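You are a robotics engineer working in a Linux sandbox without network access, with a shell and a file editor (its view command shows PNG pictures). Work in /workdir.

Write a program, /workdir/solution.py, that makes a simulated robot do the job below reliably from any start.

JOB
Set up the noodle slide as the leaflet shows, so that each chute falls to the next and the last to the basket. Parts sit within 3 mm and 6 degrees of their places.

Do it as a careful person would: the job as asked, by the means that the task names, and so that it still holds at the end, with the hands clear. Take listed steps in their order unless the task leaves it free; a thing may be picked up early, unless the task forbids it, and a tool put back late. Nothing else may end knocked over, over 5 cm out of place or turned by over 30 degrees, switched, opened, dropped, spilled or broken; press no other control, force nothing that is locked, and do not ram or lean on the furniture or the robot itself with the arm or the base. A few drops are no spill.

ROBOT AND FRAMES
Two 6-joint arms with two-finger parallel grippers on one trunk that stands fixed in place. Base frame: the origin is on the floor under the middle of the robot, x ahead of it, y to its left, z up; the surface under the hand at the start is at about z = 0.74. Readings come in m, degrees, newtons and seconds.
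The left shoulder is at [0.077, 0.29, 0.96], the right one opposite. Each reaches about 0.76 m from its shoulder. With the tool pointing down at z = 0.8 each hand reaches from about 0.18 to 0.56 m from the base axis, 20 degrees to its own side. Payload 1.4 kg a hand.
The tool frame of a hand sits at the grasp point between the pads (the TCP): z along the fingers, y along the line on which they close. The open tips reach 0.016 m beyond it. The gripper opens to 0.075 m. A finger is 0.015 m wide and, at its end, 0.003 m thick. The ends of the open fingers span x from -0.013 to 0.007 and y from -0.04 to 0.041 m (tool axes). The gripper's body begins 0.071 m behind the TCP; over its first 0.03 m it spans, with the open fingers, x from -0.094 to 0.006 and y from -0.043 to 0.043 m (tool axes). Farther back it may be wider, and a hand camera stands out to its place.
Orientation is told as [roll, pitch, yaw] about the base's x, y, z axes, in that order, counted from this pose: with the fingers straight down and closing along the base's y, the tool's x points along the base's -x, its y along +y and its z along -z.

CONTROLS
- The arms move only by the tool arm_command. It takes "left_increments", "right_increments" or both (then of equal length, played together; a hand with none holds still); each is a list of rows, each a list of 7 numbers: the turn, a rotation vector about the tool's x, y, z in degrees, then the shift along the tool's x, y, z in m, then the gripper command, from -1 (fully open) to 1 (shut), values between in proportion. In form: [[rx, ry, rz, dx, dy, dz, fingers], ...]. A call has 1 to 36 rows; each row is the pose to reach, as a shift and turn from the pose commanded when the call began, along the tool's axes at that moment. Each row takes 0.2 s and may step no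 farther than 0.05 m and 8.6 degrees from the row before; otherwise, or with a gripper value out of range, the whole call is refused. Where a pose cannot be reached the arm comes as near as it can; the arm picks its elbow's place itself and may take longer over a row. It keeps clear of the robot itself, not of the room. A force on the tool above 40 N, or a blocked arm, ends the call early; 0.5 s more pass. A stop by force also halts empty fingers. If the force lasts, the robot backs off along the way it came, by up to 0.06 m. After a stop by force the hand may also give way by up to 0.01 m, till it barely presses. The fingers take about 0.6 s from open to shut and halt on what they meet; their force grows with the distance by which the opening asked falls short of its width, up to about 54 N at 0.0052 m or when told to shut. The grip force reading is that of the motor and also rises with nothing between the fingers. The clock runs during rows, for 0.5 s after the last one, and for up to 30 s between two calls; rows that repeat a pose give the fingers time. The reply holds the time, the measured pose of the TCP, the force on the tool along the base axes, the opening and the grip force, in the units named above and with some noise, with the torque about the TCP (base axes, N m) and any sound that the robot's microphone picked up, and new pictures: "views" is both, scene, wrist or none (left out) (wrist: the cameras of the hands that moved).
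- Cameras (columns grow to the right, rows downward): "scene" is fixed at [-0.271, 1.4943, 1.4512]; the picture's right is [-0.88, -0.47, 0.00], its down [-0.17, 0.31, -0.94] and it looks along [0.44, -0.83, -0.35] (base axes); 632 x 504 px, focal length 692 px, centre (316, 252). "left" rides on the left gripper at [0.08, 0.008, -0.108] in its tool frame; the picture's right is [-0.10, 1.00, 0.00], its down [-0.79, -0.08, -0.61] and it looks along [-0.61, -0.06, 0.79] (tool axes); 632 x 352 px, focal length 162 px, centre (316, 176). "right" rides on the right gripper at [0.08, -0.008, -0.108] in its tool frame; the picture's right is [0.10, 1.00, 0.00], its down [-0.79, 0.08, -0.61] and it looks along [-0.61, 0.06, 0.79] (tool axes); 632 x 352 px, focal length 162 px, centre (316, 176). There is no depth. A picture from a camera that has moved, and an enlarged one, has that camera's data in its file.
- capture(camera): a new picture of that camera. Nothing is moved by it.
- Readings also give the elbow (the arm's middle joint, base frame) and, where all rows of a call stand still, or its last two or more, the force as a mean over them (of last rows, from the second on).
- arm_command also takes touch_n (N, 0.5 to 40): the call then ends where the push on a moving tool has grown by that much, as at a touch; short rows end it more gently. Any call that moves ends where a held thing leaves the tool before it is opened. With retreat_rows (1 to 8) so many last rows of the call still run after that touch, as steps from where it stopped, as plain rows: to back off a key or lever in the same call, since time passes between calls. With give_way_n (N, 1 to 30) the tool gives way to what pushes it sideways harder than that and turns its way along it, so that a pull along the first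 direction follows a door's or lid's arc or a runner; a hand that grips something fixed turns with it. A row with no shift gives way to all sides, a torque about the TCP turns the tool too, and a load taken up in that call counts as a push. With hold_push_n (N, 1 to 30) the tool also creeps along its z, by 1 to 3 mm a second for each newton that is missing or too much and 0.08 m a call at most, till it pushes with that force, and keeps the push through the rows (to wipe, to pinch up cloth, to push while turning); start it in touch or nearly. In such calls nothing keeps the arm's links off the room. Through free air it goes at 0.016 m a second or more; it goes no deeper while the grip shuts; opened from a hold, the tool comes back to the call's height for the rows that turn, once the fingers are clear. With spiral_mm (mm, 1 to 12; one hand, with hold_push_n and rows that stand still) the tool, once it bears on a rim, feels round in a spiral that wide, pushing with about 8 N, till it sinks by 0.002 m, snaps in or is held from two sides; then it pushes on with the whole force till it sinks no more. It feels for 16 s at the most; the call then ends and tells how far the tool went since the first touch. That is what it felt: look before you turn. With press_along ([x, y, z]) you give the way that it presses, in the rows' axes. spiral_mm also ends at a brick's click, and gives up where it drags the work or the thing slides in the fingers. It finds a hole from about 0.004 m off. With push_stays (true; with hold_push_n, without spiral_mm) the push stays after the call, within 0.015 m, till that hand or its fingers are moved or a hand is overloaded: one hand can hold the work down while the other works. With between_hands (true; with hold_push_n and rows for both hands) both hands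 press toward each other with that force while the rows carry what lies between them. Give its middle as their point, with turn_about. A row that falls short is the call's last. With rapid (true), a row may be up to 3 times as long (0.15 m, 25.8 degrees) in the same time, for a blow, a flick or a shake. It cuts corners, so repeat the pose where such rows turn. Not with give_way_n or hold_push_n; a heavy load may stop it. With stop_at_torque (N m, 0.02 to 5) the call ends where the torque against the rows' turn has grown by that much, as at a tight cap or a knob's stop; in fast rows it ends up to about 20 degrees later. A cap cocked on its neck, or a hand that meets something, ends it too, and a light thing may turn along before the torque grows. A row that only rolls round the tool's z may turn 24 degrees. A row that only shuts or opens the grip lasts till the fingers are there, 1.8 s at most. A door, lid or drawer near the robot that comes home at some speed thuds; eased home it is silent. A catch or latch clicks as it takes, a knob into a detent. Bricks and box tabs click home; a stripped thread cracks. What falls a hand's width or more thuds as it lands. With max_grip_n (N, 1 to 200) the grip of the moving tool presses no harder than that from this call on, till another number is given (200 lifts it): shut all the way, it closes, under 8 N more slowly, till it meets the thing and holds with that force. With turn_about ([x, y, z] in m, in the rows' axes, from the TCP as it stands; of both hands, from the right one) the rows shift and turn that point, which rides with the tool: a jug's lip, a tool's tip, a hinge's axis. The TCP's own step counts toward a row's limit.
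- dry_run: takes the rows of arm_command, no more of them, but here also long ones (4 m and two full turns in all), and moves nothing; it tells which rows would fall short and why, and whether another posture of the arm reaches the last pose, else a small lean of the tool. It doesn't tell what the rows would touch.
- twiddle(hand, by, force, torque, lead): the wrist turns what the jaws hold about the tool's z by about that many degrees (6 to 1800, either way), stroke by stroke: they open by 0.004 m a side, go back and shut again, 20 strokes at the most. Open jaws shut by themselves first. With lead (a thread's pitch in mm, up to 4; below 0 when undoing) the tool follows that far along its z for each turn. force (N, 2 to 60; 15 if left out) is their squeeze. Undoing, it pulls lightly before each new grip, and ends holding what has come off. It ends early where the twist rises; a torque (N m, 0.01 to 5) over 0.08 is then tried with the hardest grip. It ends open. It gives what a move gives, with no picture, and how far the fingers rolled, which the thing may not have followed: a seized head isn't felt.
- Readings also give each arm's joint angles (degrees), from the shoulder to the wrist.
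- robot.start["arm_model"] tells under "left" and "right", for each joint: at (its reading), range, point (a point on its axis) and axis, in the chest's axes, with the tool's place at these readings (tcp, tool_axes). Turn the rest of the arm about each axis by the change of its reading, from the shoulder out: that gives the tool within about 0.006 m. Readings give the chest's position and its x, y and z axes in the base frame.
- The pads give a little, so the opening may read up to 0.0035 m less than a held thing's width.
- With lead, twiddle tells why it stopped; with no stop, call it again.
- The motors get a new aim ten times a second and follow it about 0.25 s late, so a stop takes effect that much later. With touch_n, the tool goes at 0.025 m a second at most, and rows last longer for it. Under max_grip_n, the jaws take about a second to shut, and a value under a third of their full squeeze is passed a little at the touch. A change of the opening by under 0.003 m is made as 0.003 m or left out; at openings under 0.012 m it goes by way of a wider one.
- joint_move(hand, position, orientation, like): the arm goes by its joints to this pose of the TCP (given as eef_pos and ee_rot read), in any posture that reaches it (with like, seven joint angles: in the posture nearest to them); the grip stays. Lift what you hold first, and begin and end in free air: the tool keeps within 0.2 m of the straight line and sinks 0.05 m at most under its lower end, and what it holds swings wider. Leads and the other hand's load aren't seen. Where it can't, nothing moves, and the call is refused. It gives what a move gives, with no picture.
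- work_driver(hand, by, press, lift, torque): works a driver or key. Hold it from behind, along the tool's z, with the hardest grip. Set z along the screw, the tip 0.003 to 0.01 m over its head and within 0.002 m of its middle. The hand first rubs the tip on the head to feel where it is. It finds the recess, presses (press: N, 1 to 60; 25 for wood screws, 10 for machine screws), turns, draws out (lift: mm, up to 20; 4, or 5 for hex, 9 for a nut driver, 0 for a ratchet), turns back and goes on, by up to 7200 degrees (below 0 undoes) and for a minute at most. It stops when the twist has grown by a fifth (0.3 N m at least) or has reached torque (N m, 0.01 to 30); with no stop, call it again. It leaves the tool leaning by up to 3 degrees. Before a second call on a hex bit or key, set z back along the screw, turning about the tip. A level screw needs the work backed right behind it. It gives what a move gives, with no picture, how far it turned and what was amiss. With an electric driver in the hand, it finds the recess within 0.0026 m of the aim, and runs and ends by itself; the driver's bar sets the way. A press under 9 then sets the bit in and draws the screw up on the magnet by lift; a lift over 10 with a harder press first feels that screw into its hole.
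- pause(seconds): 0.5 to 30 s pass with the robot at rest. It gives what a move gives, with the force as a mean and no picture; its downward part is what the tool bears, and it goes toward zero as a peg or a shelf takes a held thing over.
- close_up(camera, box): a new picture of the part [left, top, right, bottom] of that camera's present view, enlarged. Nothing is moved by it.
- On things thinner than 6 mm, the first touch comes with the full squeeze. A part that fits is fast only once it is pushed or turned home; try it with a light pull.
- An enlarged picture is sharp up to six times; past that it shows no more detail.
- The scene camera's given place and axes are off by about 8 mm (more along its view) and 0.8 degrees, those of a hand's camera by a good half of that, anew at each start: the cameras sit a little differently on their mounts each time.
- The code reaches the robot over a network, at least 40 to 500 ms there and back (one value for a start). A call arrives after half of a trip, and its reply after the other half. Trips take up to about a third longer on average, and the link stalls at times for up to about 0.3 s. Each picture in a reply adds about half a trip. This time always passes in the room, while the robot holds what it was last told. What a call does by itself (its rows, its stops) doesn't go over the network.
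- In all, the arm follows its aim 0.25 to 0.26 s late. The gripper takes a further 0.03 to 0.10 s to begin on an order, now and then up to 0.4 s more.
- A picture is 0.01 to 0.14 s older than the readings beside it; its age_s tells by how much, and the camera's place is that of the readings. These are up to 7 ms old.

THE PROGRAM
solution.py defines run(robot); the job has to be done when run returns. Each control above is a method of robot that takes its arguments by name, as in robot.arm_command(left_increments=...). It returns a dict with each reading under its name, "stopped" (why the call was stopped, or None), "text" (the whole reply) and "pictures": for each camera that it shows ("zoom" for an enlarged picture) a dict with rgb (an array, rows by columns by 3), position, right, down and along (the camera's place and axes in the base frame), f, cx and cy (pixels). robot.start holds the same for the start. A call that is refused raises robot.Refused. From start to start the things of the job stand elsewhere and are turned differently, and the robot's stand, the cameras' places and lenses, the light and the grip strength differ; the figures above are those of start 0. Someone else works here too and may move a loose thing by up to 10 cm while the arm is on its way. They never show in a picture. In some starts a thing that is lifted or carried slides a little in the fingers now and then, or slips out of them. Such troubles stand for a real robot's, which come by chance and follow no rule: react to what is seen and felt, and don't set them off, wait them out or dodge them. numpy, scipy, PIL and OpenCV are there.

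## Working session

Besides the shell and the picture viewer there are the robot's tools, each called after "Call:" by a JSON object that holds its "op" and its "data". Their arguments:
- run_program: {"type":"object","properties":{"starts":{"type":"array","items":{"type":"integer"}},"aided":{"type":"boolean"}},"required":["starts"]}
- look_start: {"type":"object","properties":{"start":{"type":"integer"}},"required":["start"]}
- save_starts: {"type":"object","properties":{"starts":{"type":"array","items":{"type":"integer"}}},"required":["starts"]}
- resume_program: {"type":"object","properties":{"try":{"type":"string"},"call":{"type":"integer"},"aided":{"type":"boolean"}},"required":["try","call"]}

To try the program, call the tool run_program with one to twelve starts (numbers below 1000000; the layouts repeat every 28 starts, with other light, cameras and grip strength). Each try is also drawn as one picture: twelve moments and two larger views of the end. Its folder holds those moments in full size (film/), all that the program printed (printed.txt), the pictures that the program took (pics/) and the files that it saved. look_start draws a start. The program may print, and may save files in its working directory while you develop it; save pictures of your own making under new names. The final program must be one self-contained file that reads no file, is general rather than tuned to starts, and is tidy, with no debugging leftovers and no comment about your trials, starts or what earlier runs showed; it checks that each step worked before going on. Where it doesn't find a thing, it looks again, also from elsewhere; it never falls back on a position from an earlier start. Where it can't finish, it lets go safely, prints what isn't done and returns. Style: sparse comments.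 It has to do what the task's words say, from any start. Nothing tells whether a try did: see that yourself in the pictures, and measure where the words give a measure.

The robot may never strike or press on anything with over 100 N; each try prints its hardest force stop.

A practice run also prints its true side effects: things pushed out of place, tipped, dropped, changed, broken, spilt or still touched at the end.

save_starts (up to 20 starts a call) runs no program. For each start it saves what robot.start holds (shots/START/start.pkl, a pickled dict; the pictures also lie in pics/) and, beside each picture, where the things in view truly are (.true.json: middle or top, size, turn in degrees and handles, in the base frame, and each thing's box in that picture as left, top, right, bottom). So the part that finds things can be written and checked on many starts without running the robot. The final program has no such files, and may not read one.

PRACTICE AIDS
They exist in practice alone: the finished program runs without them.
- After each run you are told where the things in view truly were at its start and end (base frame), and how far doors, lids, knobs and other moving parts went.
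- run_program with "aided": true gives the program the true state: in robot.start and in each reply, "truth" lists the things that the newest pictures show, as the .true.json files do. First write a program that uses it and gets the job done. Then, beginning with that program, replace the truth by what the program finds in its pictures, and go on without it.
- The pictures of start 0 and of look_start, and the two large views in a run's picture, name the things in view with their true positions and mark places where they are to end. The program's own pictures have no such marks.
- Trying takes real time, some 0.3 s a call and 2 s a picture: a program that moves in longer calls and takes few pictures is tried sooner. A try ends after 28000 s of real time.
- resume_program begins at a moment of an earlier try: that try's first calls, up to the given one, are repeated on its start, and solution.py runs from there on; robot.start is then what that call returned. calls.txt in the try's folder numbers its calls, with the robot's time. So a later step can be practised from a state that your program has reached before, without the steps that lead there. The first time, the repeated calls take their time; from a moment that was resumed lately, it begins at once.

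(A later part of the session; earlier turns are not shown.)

```bash
cd /workdir && cat src/fit.py
```

```text
# ------------------------------------------------- fitting shapes to pictures

def spread(metres, degrees):
    """Covariance of a pose, along and about its own axes."""
    return np.diag(np.r_[np.broadcast_to(metres, 3), rad(np.broadcast_to(degrees, 3))] ** 2)


def carried(D):
    """Maps a small motion of a frame to that of a frame fixed to it at D."""
    R, (x, y, z), out = D[:3, :3].T, D[:3, 3], np.zeros((6, 6))
    out[:3, :3], out[:3, 3:], out[3:, 3:] = R, R @ np.array([[0, z, -y], [-z, 0, x], [y, -x, 0]]), R
    return out


def felt_at(D, doubt):
    return carried(D) @ doubt @ carried(D).T


def level_doubt(T, metres, degrees):
    """A doubt given along and about the room's axes, in those of the pose T."""
    return felt_at(pose(T[:3, :3]), spread(metres, degrees))


class Body:
    """A pose, maybe riding on another body."""

    def __init__(self, T, shape=None, parent=None):
        self.T, self.shape, self.parent = T, shape, parent
        self.match, self.detail, self.seen = 0.0, 0.0, 0

    def place(self):
        return self.T if self.parent is None else self.parent.place() @ self.T

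    def chain(self):
        return [self] + (self.parent.chain() if self.parent else [])

    def step(self, d):
        self.T = nudge(self.T, d)

    def lever(self, place):
        return carried(inv(self.place()) @ place)

    def corners(self, margin=0.0):
        return apply(self.place(), self.shape.middle + CORNERS * (self.shape.high - self.shape.middle + margin))


class View:
    """A picture taken by a camera, which is a body; `screen` holds what of the robot may be in the way."""

    def __init__(self, picture, camera, grey, screen=()):
        self.rgb, self.camera, self.grey, self.screen = picture['rgb'], camera, grey, list(screen)
        self.f, self.centre = picture['f'], np.array([picture['cx'], picture['cy']]) - 0.5
        self.size = np.array(self.rgb.shape[1::-1])
        self.n = picture.get('n')  #DBG
        self.smooth = cv2.GaussianBlur(self.rgb.astype(np.float32), (0, 0), 0.7)

    def pixels(self, X):
        return self.centre + self.f * X[..., :2] / np.maximum(X[..., 2:], 1e-3)

    def project(self, P):
        return self.pixels(apply(inv(self.camera.place()), P))

    def rays(self, pixels):
        d = (np.asarray(pixels, float) - self.centre) / self.f
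        return np.concatenate([d, np.ones(d.shape[:-1] + (1,))], -1)

    def on_level(self, pixels, z):
        T = self.camera.place()
        d = self.rays(pixels) @ T[:3, :3].T
        return T[:3, 3] + d * ((z - T[2, 3]) / np.minimum(d[..., 2:], -1e-6))

    def inside(self, pixels, border=0):
        return ((pixels >= border) & (pixels <= self.size - 1 - border)).all(-1)

    def box_round(self, points):
        """The smallest sharp part of the view that holds the points."""
        p = np.clip(self.project(points), 0, self.size)
        half = self.size / 2 * np.clip((np.ptp(p, axis=0) / self.size).max(), 1 / 6, 1)
        middle = np.clip((p.min(0) + p.max(0)) / 2, half, self.size - half)
        return [int(round(v)) for v in (*(middle - half), *(middle + half))]

    def trace(self, rays, bodies):
        """Depth and paint of what each ray meets first."""
        depth, paint = np.full(len(rays), np.inf), np.zeros(len(rays), int)
        camera = self.camera.place()
        for body in list(bodies) + self.screen:
            D = inv(body.place()) @ camera
            local = rays @ D[:3, :3].T
            step = 1 / np.where(np.abs(local) < 1e-9, 1e-9, local)
            a, b = (body.shape.low - D[:3, 3]) * step, (body.shape.high - D[:3, 3]) * step
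            near = np.flatnonzero(np.maximum(np.minimum(a, b).max(1), 0) <= np.maximum(a, b).min(1))
            for i in np.array_split(near, len(near) // 4000 + 1) if len(near) else ():
                d, tri = cast(D[:3, 3], local[i], body.shape.tris)
                wins = d < depth[i]
                depth[i[wins]], paint[i[wins]] = d[wins], body.shape.paint[tri[wins]]
        return depth, paint


class Outline:
    """Points on a body's visible edges in a view, and the picture's edges near them."""

    def __init__(self, view, body, bodies, spacing=4.0):
        self.view, self.body = view, body
        shape, D = body.shape, inv(view.camera.place()) @ body.place()
        facing = (shape.normals * (inv(D)[:3, 3] - shape.ends[:, :1])).sum(2) > 0
        rim = facing[:, 0] != facing[:, 1]
        edges = np.flatnonzero(rim | facing.all(1) & shape.crease)
        ends = apply(D, shape.ends[edges])
        length = norm(ends[:, 1] - ends[:, 0]) * view.f / np.maximum(ends[..., 2].min(1), 0.08)
        count = np.ceil(length / spacing).astype(int)
        e = np.repeat(edges, count)
        s = (np.arange(len(e)) - np.repeat(np.cumsum(count) - count, count) + 0.5) / np.repeat(count, count)
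        along = shape.ends[e, 1] - shape.ends[e, 0]
        P = shape.ends[e, 0] + s[:, None] * along
        X = apply(D, P)
        p = view.pixels(X)
        tangent = view.pixels(apply(D, P + 1e-4 * unit(along))) - p
        normal = unit(tangent)[:, ::-1] * [1, -1]
        face = np.where(facing[e, 0], 0, 1)
        into = view.pixels(apply(D, P + 1e-4 * shape.inward[e, face])) - p
        normal *= np.where((normal * into).sum(1) > 0, -1, 1)[:, None]
        cell = np.c_[np.floor(p / (0.7 * spacing)), np.round(1.3 * normal)]
        keep = np.flatnonzero((X[:, 2] > 0.03) & view.inside(p, 3))
        if len(keep):
            keep = keep[view.trace(view.rays(p[keep]), bodies)[0] > X[keep, 2] - 0.0008]
            keep = keep[np.unique(cell[keep], axis=0, return_index=True)[1]]
        faint = ~rim[e] & (shape.sides[e, 0] == shape.sides[e, 1])
        if len(keep):
            i, j = keep[spatial.cKDTree(p[keep]).query_pairs(4.5, output_type='ndarray')].T
            gap = np.abs(((p[i] - p[j]) * normal[i]).sum(1))
            crowded = (np.abs((normal[i] * normal[j]).sum(1)) > 0.9) & (gap > 0.6) & (gap < 3.2)
            keep = keep[~(faint[keep] & np.isin(keep, np.r_[i[crowded], j[crowded]]))]
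        self.P, self.p, self.normal, self.rim = P[keep], p[keep], normal[keep], rim[e[keep]]
        self.sheen = int(0.002 * view.f / max(D[2, 3], 0.1))  # so far in, a glossy flank mirrors its surroundings
        beside = np.concatenate([self.p - 2 * self.normal, self.p + 2 * self.normal])
        self.inner, self.outer = view.trace(view.rays(beside), bodies if len(keep) else [])[1].reshape(2, -1)

    def __len__(self):
        return len(self.P)

    def search(self, reach):
        """The likeliest edges on each normal: where they lie, and how well they suit."""
        t = np.arange(-reach - 3 - self.sheen, reach + 4, dtype=np.float32)
        line = self.p[:, None] + t[:, None] * self.normal[:, None]
        side = self.normal[:, None, ::-1] * [1, -1]
        colour = sum(cv2.remap(self.view.smooth, (line + k * side).astype(np.float32), None, cv2.INTER_LINEAR,
                               borderMode=cv2.BORDER_REPLICATE) for k in (-1.5, 0, 1.5)) / 3
        painted = self.paint_suits(colour)
        t, line, colour = t[self.sheen:], line[:, self.sheen:], colour[:, self.sheen:]
        slope = norm(colour[:, 3:-1] - colour[:, 1:-3]) / 2
        before, at, after = slope[:, :-2], slope[:, 1:-1], slope[:, 2:]
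        contrast = at / (2.5 + 0.03 * colour[:, 3:-3].mean(2))
        suits = np.where((at > before) & (at >= after), contrast ** 3 / (1 + contrast ** 3), 0)
        suits *= painted * self.view.inside(line[:, 3:-3], 2)
        where = t[3:-3] + 0.5 * (before - after) / np.minimum(before - 2 * at + after, -1e-6)
        best = np.argsort(-suits, axis=1)[:, :max(5, reach // 4)]
        self.where, self.suits = np.take_along_axis(where, best, 1), np.take_along_axis(suits, best, 1)

    def paint_suits(self, colour):
        like, rows = likeness(colour, self.view.grey), np.arange(len(colour))
        inner, outer, k = self.inner[:, None], self.outer[:, None], self.sheen
        own, shade = like[rows, :, self.inner], 0.6 * ramp(colour.max(2), 75, 45)
        within = np.where(inner == OTHER, 0.5, np.maximum(own[:, k + 1:-5], 0.6 * own[:, 1:-5 - k] * self.rim[:, None]))
        foreign = 1 - own[:, k + 5:-1] * np.where(np.isin(inner, (WHITE, CREAM, BLACK)), 0.5, 1)
        beyond = np.where(outer == OTHER, foreign, like[rows, k + 5:-1, self.outer])
        return (0.05 + 0.95 * np.maximum(within, shade[:, k + 1:-5])) * (0.25 + 0.75 * np.maximum(beyond, shade[:, k + 5:-1]))

    def linearise(self):
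        """How far each point has moved along its normal, and the derivative by the body's pose."""
        D = inv(self.view.camera.place()) @ self.body.place()
        X = apply(D, self.P)
        z = np.maximum(X[:, 2:], 1e-2)
        g = np.c_[self.normal, -(self.normal * X[:, :2] / z).sum(1)] * self.view.f / z @ D[:3, :3]
        return ((self.view.pixels(X) - self.p) * self.normal).sum(1), np.c_[g, np.cross(self.P, g)]

    def pull(self, now, width):
        """Weight of each point, and the way to the edge that it most likely belongs to."""
        gap = self.where - now[..., None]
        w = self.suits * np.exp(-0.5 * (gap / np.reshape(width, (-1, 1))) ** 2)
        total = w.sum(-1)
        return total / (total + 0.15), (w * gap).sum(-1) / (total + 1e-9)

    def trust(self, width):
        """Neighbouring points err together, so each counts for less than one."""
        return 1 / ((0.5 + 0.3 * width) ** 2 * max(4.0, len(self) / 40))


def outlines_of(views, bodies, sought, reach):
    outlines = [o for o in (Outline(v, b, bodies) for v in views for b in sought) if len(o)]
    for outline in outlines:
        outline.search(reach)
    return outlines


def grade(sought, outlines):
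    for body in sought:
        own = [o for o in outlines if o.body is body]
        weight = np.concatenate([o.pull(o.linearise()[0], 1.0)[0] for o in own] + [[0]])
        rim = np.concatenate([o.rim for o in own] + [[True]])
        body.seen, body.match, body.detail = rim.sum(), np.mean(weight[rim] > 0.5), weight.mean()


def motion(body, place, free):
    """How a frame at `place` that is fixed to the body moves with each of the free bodies."""
    out = np.zeros((6, 6 * len(free)))
    for link in body.chain() if body else ():
        if link in free:
            k = 6 * free.index(link)
            out[:, k:k + 6] = link.lever(place)
    return out


def fit(views, bodies, sought, free, doubt, reaches, rounds=5):
    """Moves the free bodies till the sought ones suit the views. Gives the step and the new doubt."""
    stiffness, taken = inv(doubt), np.zeros(len(doubt))
    for stage, reach in enumerate(reaches):
        outlines = outlines_of(views, bodies, sought, reach)
        levers = [motion(o.body, o.body.place(), free) - motion(o.view.camera, o.body.place(), free) for o in outlines]
        limits = [1.5 + 2 * np.sqrt(np.abs((J @ (M @ inv(stiffness) @ M.T) * J).sum(1)))
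                  for M, (_, J) in zip(levers, map(Outline.linearise, outlines))]
        last = reaches[stage + 1] / 3 if stage + 1 < len(reaches) else 0.8
        for widest in np.geomspace(reach / 2, last, rounds):
            H, b = stiffness.copy(), -stiffness @ taken
            for outline, M, limit in zip(outlines, levers, limits):
                now, J = outline.linearise()
                width = np.minimum(limit, widest)
                weight, gap = outline.pull(now, width)
                weight *= outline.trust(width)
                H += M.T @ (J.T @ (J * weight[:, None])) @ M
                b += M.T @ (J.T @ (weight * gap))
            doubt = inv(H)
            step = doubt @ b
            taken += step
            for body, d in zip(free, step.reshape(-1, 6)):
                body.step(d)
    grade(sought, outlines)
    return taken, (doubt + doubt.T) / 2


def cast_about(views, bodies, body, doubt, reach, starts=40):
    """Moves one body to the best of the poses that are reached from many starts within its doubt."""
    outlines = outlines_of(views, bodies, [body], reach)
    slopes, stiffness = [o.linearise()[1] for o in outlines], inv(doubt)
    x = np.random.default_rng(0).multivariate_normal(np.zeros(6), doubt, starts)
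    x[0] = 0
    for width in np.geomspace(reach / 5, 1.5, 10):
        H, b = np.tile(stiffness, (starts, 1, 1)), -x @ stiffness
        worth = (x * b).sum(1) / 2
        for outline, J in zip(outlines, slopes):
            weight, gap = outline.pull(x @ J.T, width)
            worth += weight.sum(1) / 2
            weight *= outline.trust(width)
            H += (J.T * weight[:, None]) @ J
            b += (weight * gap) @ J
        x = x + np.linalg.solve(H, b[..., None])[..., 0]
    body.step(x[worth.argmax()])
    return body.T


class Belief:
    """The joint doubt of all uncertain bodies: a Kalman filter on their poses."""

    def __init__(self):
        self.bodies, self.doubt = [], np.zeros((0, 0))

    def rows(self, bodies):
        return np.array([6 * self.bodies.index(b) + k for b in bodies for k in range(6)], int)

    def add(self, body, doubt):
        self.drop(body)
        self.bodies = self.bodies + [body]
        self.doubt = np.pad(self.doubt, (0, 6))
        self.loosen(body, doubt)
        return body

    def drop(self, *bodies):
        others = [b for b in self.bodies if b not in bodies]
        self.bodies, self.doubt = others, self.doubt[np.ix_(*[self.rows(others)] * 2)]

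    def loosen(self, body, doubt, keep=1.0):
        rows = self.rows([body])
        self.doubt[rows] *= keep
        self.doubt[:, rows] *= keep
        self.doubt[np.ix_(rows, rows)] += doubt

    def lever(self, body, frame):
        return motion(body, body.place(), self.bodies) - motion(frame, body.place(), self.bodies)

    def doubt_of(self, body, frame=None):
        M = self.lever(body, frame)
        return M @ self.doubt @ M.T

    def hang(self, body, parent):
        """Gives a body another parent, leaving it where it is."""
        F = np.eye(len(self.doubt))
        F[self.rows([body])] = self.lever(body, parent)
        self.doubt = F @ self.doubt @ F.T
        body.T, body.parent = inv(parent.place()) @ body.place() if parent else body.place(), parent
        self.loosen(body, spread(2e-5, 0.002))

    def freeze(self, body):
        """A copy that stays behind, yet still profits from what is learnt later."""
        copy = self.add(Body(np.eye(4), parent=body), np.zeros((6, 6)))
        self.hang(copy, None)
        return copy

    def save(self):
        return self.bodies, self.doubt.copy(), [dict(vars(b)) for b in self.bodies]

    def restore(self, saved):
        self.bodies, self.doubt = saved[0], saved[1].copy()
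        for body, state in zip(self.bodies, saved[2]):
            vars(body).update(state)

    def fit(self, views, bodies, sought, reaches):
        links = [link for body in [v.camera for v in views] + list(sought) for link in body.chain()]
        free = [b for b in self.bodies if b in links]
        rows = self.rows(free)
        before = self.doubt[np.ix_(rows, rows)]
        taken, after = fit(views, bodies, sought, free, before, reaches)
        gain = np.linalg.solve(before, self.doubt[rows]).T
        for body, d in zip(self.bodies, (gain @ taken).reshape(-1, 6)):
            if body not in free:
                body.step(d)
        self.doubt = self.doubt - gain @ (before - after) @ gain.T
        self.doubt = (self.doubt + self.doubt.T) / 2
```

```bash
cd /workdir && cat src/arm.py && cat src/dev.py && cat src/xp.py && cat lg sm
```

```text
# -------------------------------------------------------------------- the robot

class Setback(Exception):
    """A step that did not work out."""


def camera_of(picture):
    U, _, V = np.linalg.svd(np.c_[picture['right'], picture['down'], picture['along']])
    return pose(U @ V, picture['position'])


class Eye:
    def __init__(self, robot, name, camera):
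        self.robot, self.name, self.camera = robot, name, camera
        first = robot.start['pictures'][name]
        self.whole = View(first, camera, grey_of(first['rgb']))

    def picture(self, box):
        return self.robot.close_up(camera=self.name, box=box)['pictures']['zoom']


class Joints(Body):
    """The tool's pose by the joints' readings, whose errors are learnt."""

    def __init__(self, arm):
        super().__init__(None)
        self.arm, self.read, self.error = arm, np.zeros(6), np.zeros(6)

    def step(self, d):
        self.error = self.error + d
        self.T = self.arm.fk(self.read + self.error)

    def lever(self, place):
        return carried(inv(self.T) @ place) @ self.arm.jacobian(self.read + self.error)


class Arm(Chain):
    """Angles are the true ones: the readings with the learnt errors put right."""
    FLEX = spread(0.0008, 0.2)
    BALLS = [(1, (0.02, 0, 0.17), 0.06), (2, (0.04, 0, 0.29), 0.06), (2, (0.11, 0, 0.324), 0.05),
             (2, (0.19, 0, 0.324), 0.05), (2, (0.265, 0, 0.324), 0.055), (3, (0.3, 0, 0.36), 0.045),
             (3, (0.339, 0, 0.384), 0.05)]

    def __init__(self, robot, side, belief):
        self.robot, self.side, self.belief, self.sign = robot, side, belief, 1 if side == 'left' else -1
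        super().__init__(self.sign)
        self.joints = belief.add(Joints(self), np.eye(6) * rad(2) ** 2)
        self.hand = belief.add(Body(np.eye(4), PALM, self.joints), self.FLEX)
        self.fingers = belief.add(Body(np.eye(4), None, self.hand), spread(0.0006, 0.3))
        self.outside, self.other = [self.hand, self.fingers, Body(np.eye(4), CAMERA_HOUSING, self.hand)], None
        self.note(robot.start)
        self.aim, self.opening, self.held, self.held_width = self.reading, OPEN, None, 0.0
        self.mount = inv(self.reading) @ camera_of(robot.start['pictures'][side])
        self.eye = Eye(robot, side, belief.add(Body(self.mount, None, self.hand), spread(0.004, 0.5)))
        self.parking = rad([25 * self.sign, -35, 25, 25, 0, 0])

    @property
    def q(self):
        return self.joints.read + self.joints.error

    @property
    def tool(self):
        return self.fingers.place()

    @property
    def target(self):
        return self.fk(self.ik(self.aim) + self.joints.error) @ self.hand.T @ self.fingers.T

    def solve(self, tools):
        """Joint angles that come as near to the tool poses as the joints allow."""
        q = self.ik(tools @ inv(self.hand.T @ self.fingers.T), math.cos(rad(12)))
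        return np.clip(q, self.LOW + self.joints.error + rad(1), self.HIGH + self.joints.error - rad(1))

    def note(self, reply):
        turn = Rotation.from_euler('xyz', reply[self.side + '_ee_rot'], degrees=True).as_matrix()
        self.width, self.force = reply[self.side + '_width'], np.array(reply[self.side + '_ft_force'])
        self.fingers.shape = fingers_shape(self.width)
        before = self.joints.read
        self.read(pose(turn @ TOOL_DOWN, reply[self.side + '_eef_pos']))
        keep = 0.95 * math.exp(-norm(self.joints.read - before) / rad(25))
        self.hand.T = blend(np.eye(4), self.hand.T, keep)
        self.belief.loosen(self.hand, (1 - keep ** 2) * self.FLEX, keep)

    def read(self, T):
        q = self.ik(T)
        self.reading, self.joints.read = T, q if np.isfinite(q).all() else self.joints.read
        self.joints.step(0)

    def balls(self, q, width):
        """Balls that fill the arm and the hand, for rows of joint angles."""
        links, (centres, radii) = self.links(q), hand_balls(width)
        centres = [apply(links[k], [point]) for k, point, _ in self.BALLS] + [apply(links[-1] @ self.HOME, centres)]
        return np.concatenate(centres, -2), np.r_[[r for _, _, r in self.BALLS], radii]

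    def bulk(self, q, spare):
        """What the other arm has to keep out of."""
        centres, radii = self.balls(q, self.width)
        some = (radii > 0.02) | (np.arange(len(radii)) % 5 == 0)
        return cans(centres[some], radii[some] + spare)

    def view(self, points=None, box=None):
        picture = self.eye.picture(box or self.eye.whole.box_round(points))
        self.read(camera_of(picture) @ inv(self.mount))
        return View(picture, self.eye.camera, self.eye.whole.grey, [self.hand, self.fingers] + self.other.outside)

    def send(self, poses, **options):
        """Rows toward poses as they would be read."""
        fingers = 1 - 2 * self.opening / OPEN
        rows = [[float(v) for v in (*deg(d[3:]), *d[:3], fingers)] for d in offset(self.aim, np.array(poses))]
        try:
            reply = self.robot.arm_command(**{self.side + '_increments': rows}, **options)
        except self.robot.Refused as why:
            raise Setback(why)
        self.note(reply)
        self.aim = self.reading if reply['stopped'] else poses[-1]
        if reply['stopped']:
            raise Setback(reply['stopped'])

    def rows(self, start, path, pace):
        """Rows along a path of joint angles, easing in and out."""
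        path = np.concatenate([np.linspace(a, b, int(np.abs(b - a).max() / rad(3)) + 2)[1:]
                               for a, b in zip([self.ik(start) + self.joints.error, *path], path)])
        poses = np.r_[[start], self.fk(path - self.joints.error)]
        gaps = offset(poses[:-1], poses[1:])
        length = np.r_[0, np.cumsum(np.maximum(norm(gaps[:, :3]), norm(gaps[:, 3:]) / rad(200)) / pace + 1e-9)]
        count = int(length[-1]) + (3 if length[-1] > 0.7 else 1)
        speed = np.minimum(np.minimum(np.arange(count) + 1, np.arange(count)[::-1] + 1), 3)
        s = np.interp(np.cumsum(speed) / speed.sum() * length[-1], length, np.arange(len(length)))
        k = np.minimum(s.astype(int), len(gaps) - 1)
        return list(nudge(poses[k], gaps[k] * (s - k)[:, None]))

    def follow(self, *legs, pace=0.03, rest=4, **options):
        """Goes along paths of joint angles, one after the other, and comes to rest."""
        rows = [self.aim]
        for leg in legs:
            rows += self.rows(rows[-1], leg, pace)
        rows = rows[1:] + rows[-1:] * rest
        for k in range(0, len(rows), 36):
            self.send(rows[k:k + 36], **options)
        lag = offset(self.aim, self.reading)
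        if norm(lag[:3]) > 0.02 or norm(lag[3:]) > rad(5):
            say('LAG', mmdeg(lag))  #DBG
            self.aim = self.reading
            raise Setback('the arm fell short')

    def straight(self, *tools, **options):
        """Goes in straight lines through tool poses."""
        tools = [self.target, *tools]
        self.follow(*[self.solve(blend(a, b, np.linspace(0, 1, 7)[1:])) for a, b in zip(tools, tools[1:])], **options)

    def ease(self, tool, within):
        """Goes slowly to a tool pose and makes up for the lag."""
        aim = moved(tool, -0.5 * misfit(self.tool, self.target)[:3])
        for _ in range(4):
            self.straight(aim, pace=0.003, rest=2)
            miss = misfit(self.tool, tool)[:3]
            if norm(miss) < within:
                break
            aim = moved(aim, -0.6 * miss)

    def creep(self, tool, way):
        """Comes up to a tool pose from behind in small steps, and never goes back."""
        aim = self.target
        for _ in range(20):
            miss = misfit(self.tool, tool)[:3]
            short = -miss @ way
            if short < 0.0005:
                break
            aim = moved(aim, way * np.clip(0.4 * short, 0.0005, 0.002) - 0.25 * (miss + short * way))
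            self.straight(aim, pace=0.002, rest=2)

    def grip(self, opening, force=200, rows=4):
        self.opening = opening
        self.send([self.aim] * rows, max_grip_n=force)


import pickle as _pickle, time as _time, io as _io
np.set_printoptions(precision=2,suppress=True,linewidth=220)
_LOG=[None]; _T0=_time.time(); DEV={'rounds':9,'calls':0,'pics':0,'truth':{}, 'time':0}
def say(*a):
    if _LOG[0] is None: _LOG[0]=open(DEV.get('logname','log.txt'),'w')
    print('[%d p%d %ds]'%(DEV['calls'],DEV['pics'],_time.time()-_T0),*[round(float(x),2) if isinstance(x,(float,np.floating)) else x for x in a],file=_LOG[0],flush=True)
def mmdeg(d): return (np.asarray(d)*[1000,1000,1000,57.3,57.3,57.3]).round(1)
def sd(C): return mmdeg(np.sqrt(np.diag(C)))
def where(T): return '(%.0f %.0f %.0f y%.0f t%.0f)'%(*(1000*T[:3,3]),deg(yaw_of(T)),deg(tilt_of(T)))
def keep(name,x): DEV.setdefault('kept',{}).setdefault(name,[]).append(x)
class Recorder:
    def __init__(s,robot):
        s.robot,s.start,s.Refused,s.out=robot,robot.start,robot.Refused,open('calls.pkl','wb'); s.write('start',{},robot.start)
    def write(s,name,kw,r):
        d=dict(r); d['pictures']={k:{**p,'rgb':None} for k,p in (r.get('pictures') or {}).items()}
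        _pickle.dump((name,kw,d),s.out); s.out.flush()
        if r.get('truth'): DEV['truth']=r['truth']
    def __getattr__(s,name):
        def call(**kw):
            r=getattr(s.robot,name)(**kw); DEV['calls']+=1; DEV['pics']+=len(r.get('pictures') or {}); s.write(name,kw,r)
            for p in (r.get('pictures') or {}).values(): p['n']=DEV['calls']
            if name=='arm_command':
                t=[l for l in r['text'].split('\n') if not l.startswith(('left_','right_','time','chest')) and 'joints allow' not in l and 'stops so far' not in l]
                if t or r['stopped']: say('  NOTE',r['stopped'],str(t)[:300])
            return r
        return call
PATIENCE=8
_run=run
def run(robot):
    try: _run(robot if DEV.get('replay') else Recorder(robot))
    except BaseException:
        import traceback; say(traceback.format_exc()); raise
    finally:
        if 'kept' in DEV and not DEV.get('replay'): _pickle.dump(DEV['kept'],open('kept.pkl','wb'))
_NAMES={'post':'post piece','cup':'dipping cup','dish':'spring onion dish','pump':'water pump','basket':'noodle basket','chute':'bamboo chute','riser':'riser pipe','base':'noodle slide base'}
def true_of(part,base):
    """estimate minus truth, in the base's frame"""
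    T=DEV['truth']; ts=[t for v in (T.values() if isinstance(T,dict) else [T]) for t in (v['things'] if isinstance(v,dict) else v)] if T else []
    for t in ts:
        if t['name']==_NAMES['base']: DEV['tb']=t
    ts=[t for t in ts if t['name']==_NAMES.get(part.kind.name)]
    if not ts or 'tb' not in DEV: return ''
    B=upright((*DEV['tb']['centre'][:2],0.74),rad(DEV['tb']['yaw'])); P=B@inv(base.place())@part.place(); c=apply(P,part.shape.middle)
    t=min(ts,key=lambda t:norm(c-t['centre']))
    return 'ERR(%.0f %.0f %.0f y%.0f t%.0f/%s)'%(*(1000*(c-t['centre'])),wrap(deg(yaw_of(P))-t['yaw'],360/len(part.kind.turns)),deg(tilt_of(P)),t.get('tilt'))
def snap(job,views,sought):
    if DEV.get('replay'): return
    if 'snaps' not in DEV: DEV['snaps']=open('snaps.pkl','wb')
    for v in views:
        scr=[('palm' if b.shape is PALM else 'cam' if b.shape is CAMERA_HOUSING else 2*abs(b.shape.points[:,1]).min(),b.place()) for b in v.screen]
        _pickle.dump((v.n,v.camera.place(),v.f,v.centre,v.grey,scr,[(t.kind.name,t.place(),t in sought) for t in job.things]),DEV['snaps'])
    DEV['snaps'].flush()


_follow=Arm.follow
def follow(self,*legs,pace=0.03,rest=4,**o):
    d=DEV.get('drop')
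    if not(self.held and d==self.held and pace==0.03): return _follow(self,*legs,pace=pace,rest=rest,**o)
    DEV['drop']=None; rows=[self.aim]
    for leg in legs: rows+=self.rows(rows[-1],leg,pace)
    k=max(1,int(DEV['rng'].uniform(0.05,0.55)*len(rows))); self.send(rows[1:k+1]+[rows[k]]*2)
    say('DROP',self.held.kind.name,where(self.held.place())); self.opening=min(OPEN,self.width+0.008); self.send([self.aim]*3); self.opening=0; self.send([self.aim]*5)
    raise Setback('dropped')
Arm.follow=follow
_pick=Job.pick
def pick(self,arm,part,g):
    if 'rng' not in DEV:
        DEV['rng']=np.random.default_rng(int(1e4*abs(self.base.T[0,3]))); DEV['todo']=list(DEV['rng'].permutation(['post','chute','cup','basket','pump','riser','spout','post','chute'])[:3]); say('WILL DROP',DEV['todo'])
    _pick(self,arm,part,g)
    if arm.held and part.kind.name in DEV['todo'] and DEV['rng'].uniform()<{'post':0.4,'chute':0.5}.get(part.kind.name,1): DEV['todo'].remove(part.kind.name); DEV['drop']=part
Job.pick=pick
PATIENCE=16
MOST_SURVEYS=11
#!/bin/bash
# lg RUN:START from to [regex] : log lines by call number
d=runs/${1/:/_start}
awk -v a=$2 -v b=$3 '{n=substr($1,2)+0; if(n>=a&&n<=b)print}' /workdir/$d/log.txt | grep -v 'stops so far' | grep -E "${4:-.}" | sed -E 's/^\[([0-9]+) p[0-9]+ [0-9]+s\] +/\1 /; s/ +/ /g; s/\[ /[/g; s/ \]/]/g' | cut -c1-${W:-150} | head -${N:-45}
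#!/bin/bash
# sm RUN : setbacks of each start
for d in /workdir/runs/$1_start*; do echo "== ${d##*start} $(tail -1 $d/log.txt | cut -d']' -f1)] $(grep -E 'SETBACK|GONE|LAG|Error' $d/log.txt | sed -E 's/^\[([0-9]+) p[0-9]+ [0-9]+s\] +(SETBACK )?(the )?/\1 /' | cut -c1-50 | head -14 | tr '\n' ';')"; done
```

```bash
cd /workdir && N=60 W=170 ./lg 034:113 1 5000 'socket|SETBACK|seated\? pump|DROP'; echo; N=30 W=170 ./lg 034:117 1 5000 'socket|SETBACK|seated\? pump|DROP' | head -20
```

```text
57 WILL DROP [np.str_('pump'), np.str_('riser'), np.str_('post')]
65 DROP pump (553 -65 844 y102 t1)
67 SETBACK dropped 
224 socket [np.float32(-1.0), np.float32(-1.0), 0]
224 SETBACK the pump is not seated 
255 socket [np.float32(-1.0), 0, np.float32(-1.0), 0, 0, 0, np.float32(-1.0), 0, 0, 0, 0, 0, np.float32(-1.0)]
403 socket [np.float32(-1.0), np.float32(-1.0), np.float32(-1.0)]
403 SETBACK the pump is not seated 
434 socket [np.float32(-1.0), 0, np.float32(-1.0), 0, np.float32(-1.0), 0, np.float32(-1.0), 0, 0, 0, 0, 0, np.float32(-1.0)]
576 socket [np.float32(-1.0), np.float32(-1.0), np.float32(-1.0)]
576 SETBACK the pump is not seated 
607 socket [np.float32(-1.0), 0, np.float32(-1.0), 0, 0, 0, np.float32(-1.0), 0, np.float32(-1.0), 0, 0, 0, np.float32(-1.0)]
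693 socket [np.float32(-1.0), np.float32(-1.0), np.float32(-1.0)]
693 SETBACK the pump is not seated 
724 socket [np.float32(-1.0), 0, np.float32(-1.0), 0, 0, 0, np.float32(-1.0), 0, np.float32(-1.0), 0, 0, 0, np.float32(-1.0)]
863 socket [np.float32(-1.0), np.float32(-1.0), np.float32(-1.0)]
863 SETBACK the pump is not seated 
894 socket [np.float32(-1.0), np.float32(-1.0), np.float32(-1.0), 0, 0, 0, np.float32(-1.0), 0, np.float32(-1.0), 0, 0, 0, np.float32(-1.0)]
1047 SETBACK the pump does not go in 
1166 socket [np.float32(-1.0), np.float32(-1.0), np.float32(-1.0)]
1166 SETBACK the pump is not seated 
1197 socket [np.float32(-1.0), 0, np.float32(-1.0), 0, np.float32(-1.0), 0, np.float32(-1.0), 0, np.float32(-1.0), 0, 0, 0, np.float32(-1.0)]
1345 SETBACK the pump does not go in 
1397 socket [np.float32(1.0), np.float32(1.0), np.float32(1.0)]
1397 seated? pump [-0.5 -0.3 0.4 0.3 0.1 -0.1] 0.97 377 ERR(2 -1 0 y-0 t0/0)
1693 DROP post (465 -96 848 y-3 t1)
1695 SETBACK dropped 
1725 seated? pump [-0.7 -0.4 0. 0. 0.4 0.4] 0.93 246 ERR(1 -1 0 y0 t0/0)
2053 DROP riser (548 -285 792 y-0 t5)
2055 SETBACK dropped 
2085 seated? pump [-0.8 -0.4 0.2 0.1 0.6 0.4] 0.94 276 ERR(1 -1 0 y0 t1/0)
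2085 SETBACK no riser within reach 
2115 seated? pump [-0.7 0. 0.3 0.5 0.5 0.2] 0.93 247 ERR(1 -1 0 y0 t1/0)

59 WILL DROP [np.str_('spout'), np.str_('pump'), np.str_('cup')]
67 DROP pump (580 -107 833 y96 t2)
69 SETBACK dropped 
162 socket [np.float32(-1.0), np.float32(-1.0), np.float32(-1.0)]
162 SETBACK the pump is not seated 
193 socket [0, np.float32(-1.0), np.float32(-1.0), np.float32(-1.0), np.float32(-1.0), 0, np.float32(-1.0), np.float32(-1.0), np.float32(-1.0), np.float32(-1.0), np.float
323 socket [np.float32(1.0), np.float32(1.0), np.float32(1.0)]
323 seated? pump [0.6 0.7 0.1 -0.1 -0.6 -0.2] 0.93 339 ERR(-1 -0 0 y-0 t1/0)
384 DROP cup (521 -172 865 y27 t3)
386 SETBACK dropped 
416 seated? pump [0.4 0.9 -0.2 0.5 -0.4 -0.3] 0.94 327 ERR(-0 -1 -0 y-0 t1/0)
1010 DROP spout (595 -258 919 y98 t6)
1012 SETBACK dropped 
1042 seated? pump [0.1 1.1 -0. 0.4 -0. 0.4] 0.9 237 ERR(-1 -0 -0 y0 t0/0)
1144 seated? pump [0.2 1.1 -0.3 0.2 -0.1 0.5] 0.92 135 ERR(-1 -0 -0 y0 t0/0)
```

```bash
cd /workdir && N=70 W=200 ./lg 034:113 66 900 'find pump|PICK|aim|inspect|put|close'
```

```text
97 find pump 0.86(555 -83 765 y101 t90)* 0.63(558 -102 786 y-173 t178) 0.60(583 -100 763 y-79 t92)
97 aim 0 pump left inf (494 -69 746 y25 t1) lean 36.93 26.0 (370 -20 740 y0 t0)
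99 inspect 0.94 115 [-0.5 -2.8 2.8 -0.9 0.4 -0.5] (494 -71 749 y25 t0) ERR(2 -3 4 y0 t0/0)
99 PICK 0 pump right inf (493 -71 750 y25 t1) lean 21.69 26.0 (370 -20 740 y0 t0)
102 close 0.8 177 [0.7 2.8 -2.2 1.4 0.2 0.5] (493 -68 747 y25 t1) ERR(1 0 3 y1 t1/0)
107 put pump (370 -20 740 y0 t0) 0.18
117 aim 0 pump left 30.64 (555 -83 765 y101 t90) lean 45.38 50.0 (290 -75 760 y90 t90)
120 inspect 0.99 167 [2.6 23.5 26.9 89.7 0.9 -1.2] (537 -114 768 y-171 t90) ERR(4 -2 3 y87 t90/90)
121 PICK 0 pump right 24.61 (537 -114 768 y-171 t90) lean 13.41 50.0 (290 -245 760 y-90 t90)
124 close 0.99 199 [-1.6 0.5 -2.6 0.3 -0.3 1.2] (534 -115 766 y-170 t90) ERR(1 -2 2 y89 t90/90)
129 put pump (290 -245 760 y-90 t90) 0.07
138 aim 0 pump right 8.49 (290 -245 760 y-90 t90) lean 37.51 50.0 (290 -100 740 y90 t0)
140 inspect 0.95 131 [-0.1 -1.3 0.8 -1.7 -0.4 -0.2] (289 -244 760 y-92 t90) ERR(2 -1 -0 y90 t90/90)
141 PICK 0 pump right 8.79 (289 -244 760 y-92 t90) lean 37.97 50.0 (290 -100 740 y90 t0)
143 close 0.94 209 [1.6 -0.4 1.6 0.5 0.3 0.4] (288 -243 761 y-91 t90) ERR(1 0 1 y-90 t90/90)
148 put pump (290 -100 740 y90 t0) 0.39
158 aim 0 pump left 0.16 (290 -100 740 y-90 t0) lean 7.54 50.0 False
161 inspect 0.96 137 [-2.7 -25.6 29.1 -90.8 -1.3 -0.4] (264 -97 769 y-90 t91) ERR(0 -4 4 y-1 t91/90)
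162 PICK 0 pump right 9.85 (264 -97 769 y-90 t91) lean 23.42 40.0 (290 -365 765 y180 t90)
165 close 0.73 193 [2.5 -6.7 -1.6 -1. -0.6 -11.9] (263 -100 776 y-102 t92) ERR(-1 -7 10 y-12 t92/90)
165 PICK 0 pump left 10.13 (263 -100 776 y-102 t92) lean 21.28 40.0 (290 315 765 y180 t90)
168 close 0.81 165 [0.5 7.1 1.7 1. 0.2 0.2] (264 -102 769 y-102 t91) ERR(0 -9 4 y-12 t91/90)
168 PICK 0 pump left 10.13 (264 -102 769 y-102 t91) lean 20.41 40.0 (290 315 765 y180 t90)
170 close 0.8 173 [0.7 0.9 -0.3 0.3 0.2 0.] (264 -103 768 y-102 t91) ERR(-0 -10 3 y-12 t90/90)
175 put pump (290 315 765 y180 t90) 0.31
185 aim 0 pump left 0.88 (290 315 765 y-0 t90) lean 37.51 40.0 False
187 inspect 0.94 154 [-1.2 0.2 46.9 -179.6 -0.1 -1.3] (289 362 765 y1 t90) ERR(-2 -2 -1 y0 t90/90)
187 PICK 0 pump left 1.33 (289 362 765 y1 t91) lean 38.01 40.0 False
189 close 0.91 199 [-1.1 0. 0.9 -0.5 -0.2 -0.4] (288 361 765 y0 t90) ERR(-3 -3 -1 y-0 t90/90)
194 put pump slot 0.5
255 find pump
255 aim 0 pump left 0.25 (350 73 746 y169 t0) lean 0.82 50.0 False
257 inspect 0.99 97 [1.1 -23.2 26. -89.9 -0.3 -0.4] (354 96 772 y168 t90) ERR(-1 -2 1 y-0 t90/180)
257 PICK 0 pump right 9.33 (354 96 772 y168 t90) lean 52.49 40.0 (290 -340 740 y0 t0)
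260 close 0.86 136 [-0.5 -0.5 -1.4 -1.1 -0.2 0.1] (355 97 773 y168 t91) ERR(0 -1 1 y-0 t91/180)
265 put pump (290 -340 740 y0 t0) 0.28
276 aim 0 pump right 0.16 (290 -340 740 y0 t0) lean 7.54 40.0 False
278 inspect 0.98 150 [0.7 27.8 24. 89.9 -0.3 -0.5] (291 -312 764 y-1 t90) ERR(1 -1 -1 y1 t90/90)
279 PICK 0 pump right 0.95 (291 -312 764 y-1 t90) lean 37.43 40.0 False
281 close 0.94 193 [-2.5 0.7 0.9 -0.4 -0.4 -0.3] (288 -313 765 y-1 t89) ERR(-2 -2 -0 y0 t89/90)
286 put pump slot 0.18
434 find pump
434 aim 0 pump left 0.26 (351 74 746 y169 t1) lean 1.13 40.0 False
436 inspect 0.99 96 [-0.3 -23.4 24.8 -89.5 0.4 -0.3] (356 97 771 y169 t89) ERR(-0 -2 0 y1 t89/180)
436 PICK 0 pump right 8.95 (356 97 770 y169 t88) lean 58.32 40.0 (290 -340 740 y0 t0)
439 close 0.88 126 [1.2 -1.3 -2. -2.2 -0.4 -1.] (356 99 772 y169 t91) ERR(-1 0 0 y0 t90/180)
444 put pump (290 -340 740 y0 t0) 0.28
454 aim 0 pump right 0.16 (290 -340 740 y0 t0) lean 7.54 40.0 False
456 inspect 0.98 155 [1.7 28.2 24.6 89.8 0.1 -0.5] (292 -312 765 y-1 t90) ERR(0 -1 -0 y-0 t90/90)
457 PICK 0 pump right 1.18 (292 -312 765 y-1 t90) lean 37.39 40.0 False
459 close 0.94 190 [-1.9 0.3 0.7 -0.3 -0.4 -0.3] (290 -313 765 y-1 t90) ERR(-2 -1 0 y-1 t89/90)
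464 put pump slot 0.26
607 find pump
607 aim 0 pump left 0.25 (351 74 746 y168 t0) lean 0.81 50.0 False
609 inspect 0.98 93 [-0.5 -22.8 24.6 -89.3 0.1 -0.] (356 97 771 y168 t89) ERR(1 -2 0 y0 t89/180)
609 PICK 0 pump right 9.09 (356 96 770 y168 t89) lean 58.58 40.0 (290 -340 740 y0 t0)
612 close 0.88 124 [1.1 -1.1 -1.8 -2. -0.3 -0.7] (356 98 771 y168 t91) ERR(0 -0 -0 y0 t90/180)
617 put pump (290 -340 740 y0 t0) 0.28
627 aim 0 pump right 0.16 (290 -340 740 y0 t0) lean 7.54 40.0 False
629 inspect 0.97 152 [2.7 26.4 24.6 89.8 -0.2 -0.7] (293 -314 765 y-1 t90) ERR(1 -0 -0 y1 t90/90)
630 PICK 0 pump right 1.25 (293 -314 765 y-1 t90) lean 37.35 40.0 False
632 close 0.95 192 [-2.2 0.4 1. -0.3 -0.4 -0.3] (291 -315 765 y-2 t90) ERR(-1 -1 0 y-0 t89/90)
637 put pump slot 0.19
724 find pump
724 aim 0 pump left 0.25 (351 74 747 y169 t1) lean 1.0 40.0 False
726 inspect 0.99 98 [-0.8 -23. 24.3 -89.1 0.5 0.2] (356 97 771 y169 t89) ERR(1 -3 0 y1 t88/180)
726 PICK 0 pump right 8.96 (356 97 770 y169 t88) lean 58.29 40.0 (290 -340 740 y0 t0)
729 close 0.89 125 [1.4 -1. -1.9 -2.1 -0.4 -0.9] (355 99 771 y168 t90) ERR(0 -1 -0 y0 t90/180)
735 put pump (290 -340 740 y0 t0) 0.29
745 aim 0 pump right 0.16 (290 -340 740 y0 t0) lean 7.54 40.0 False
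```

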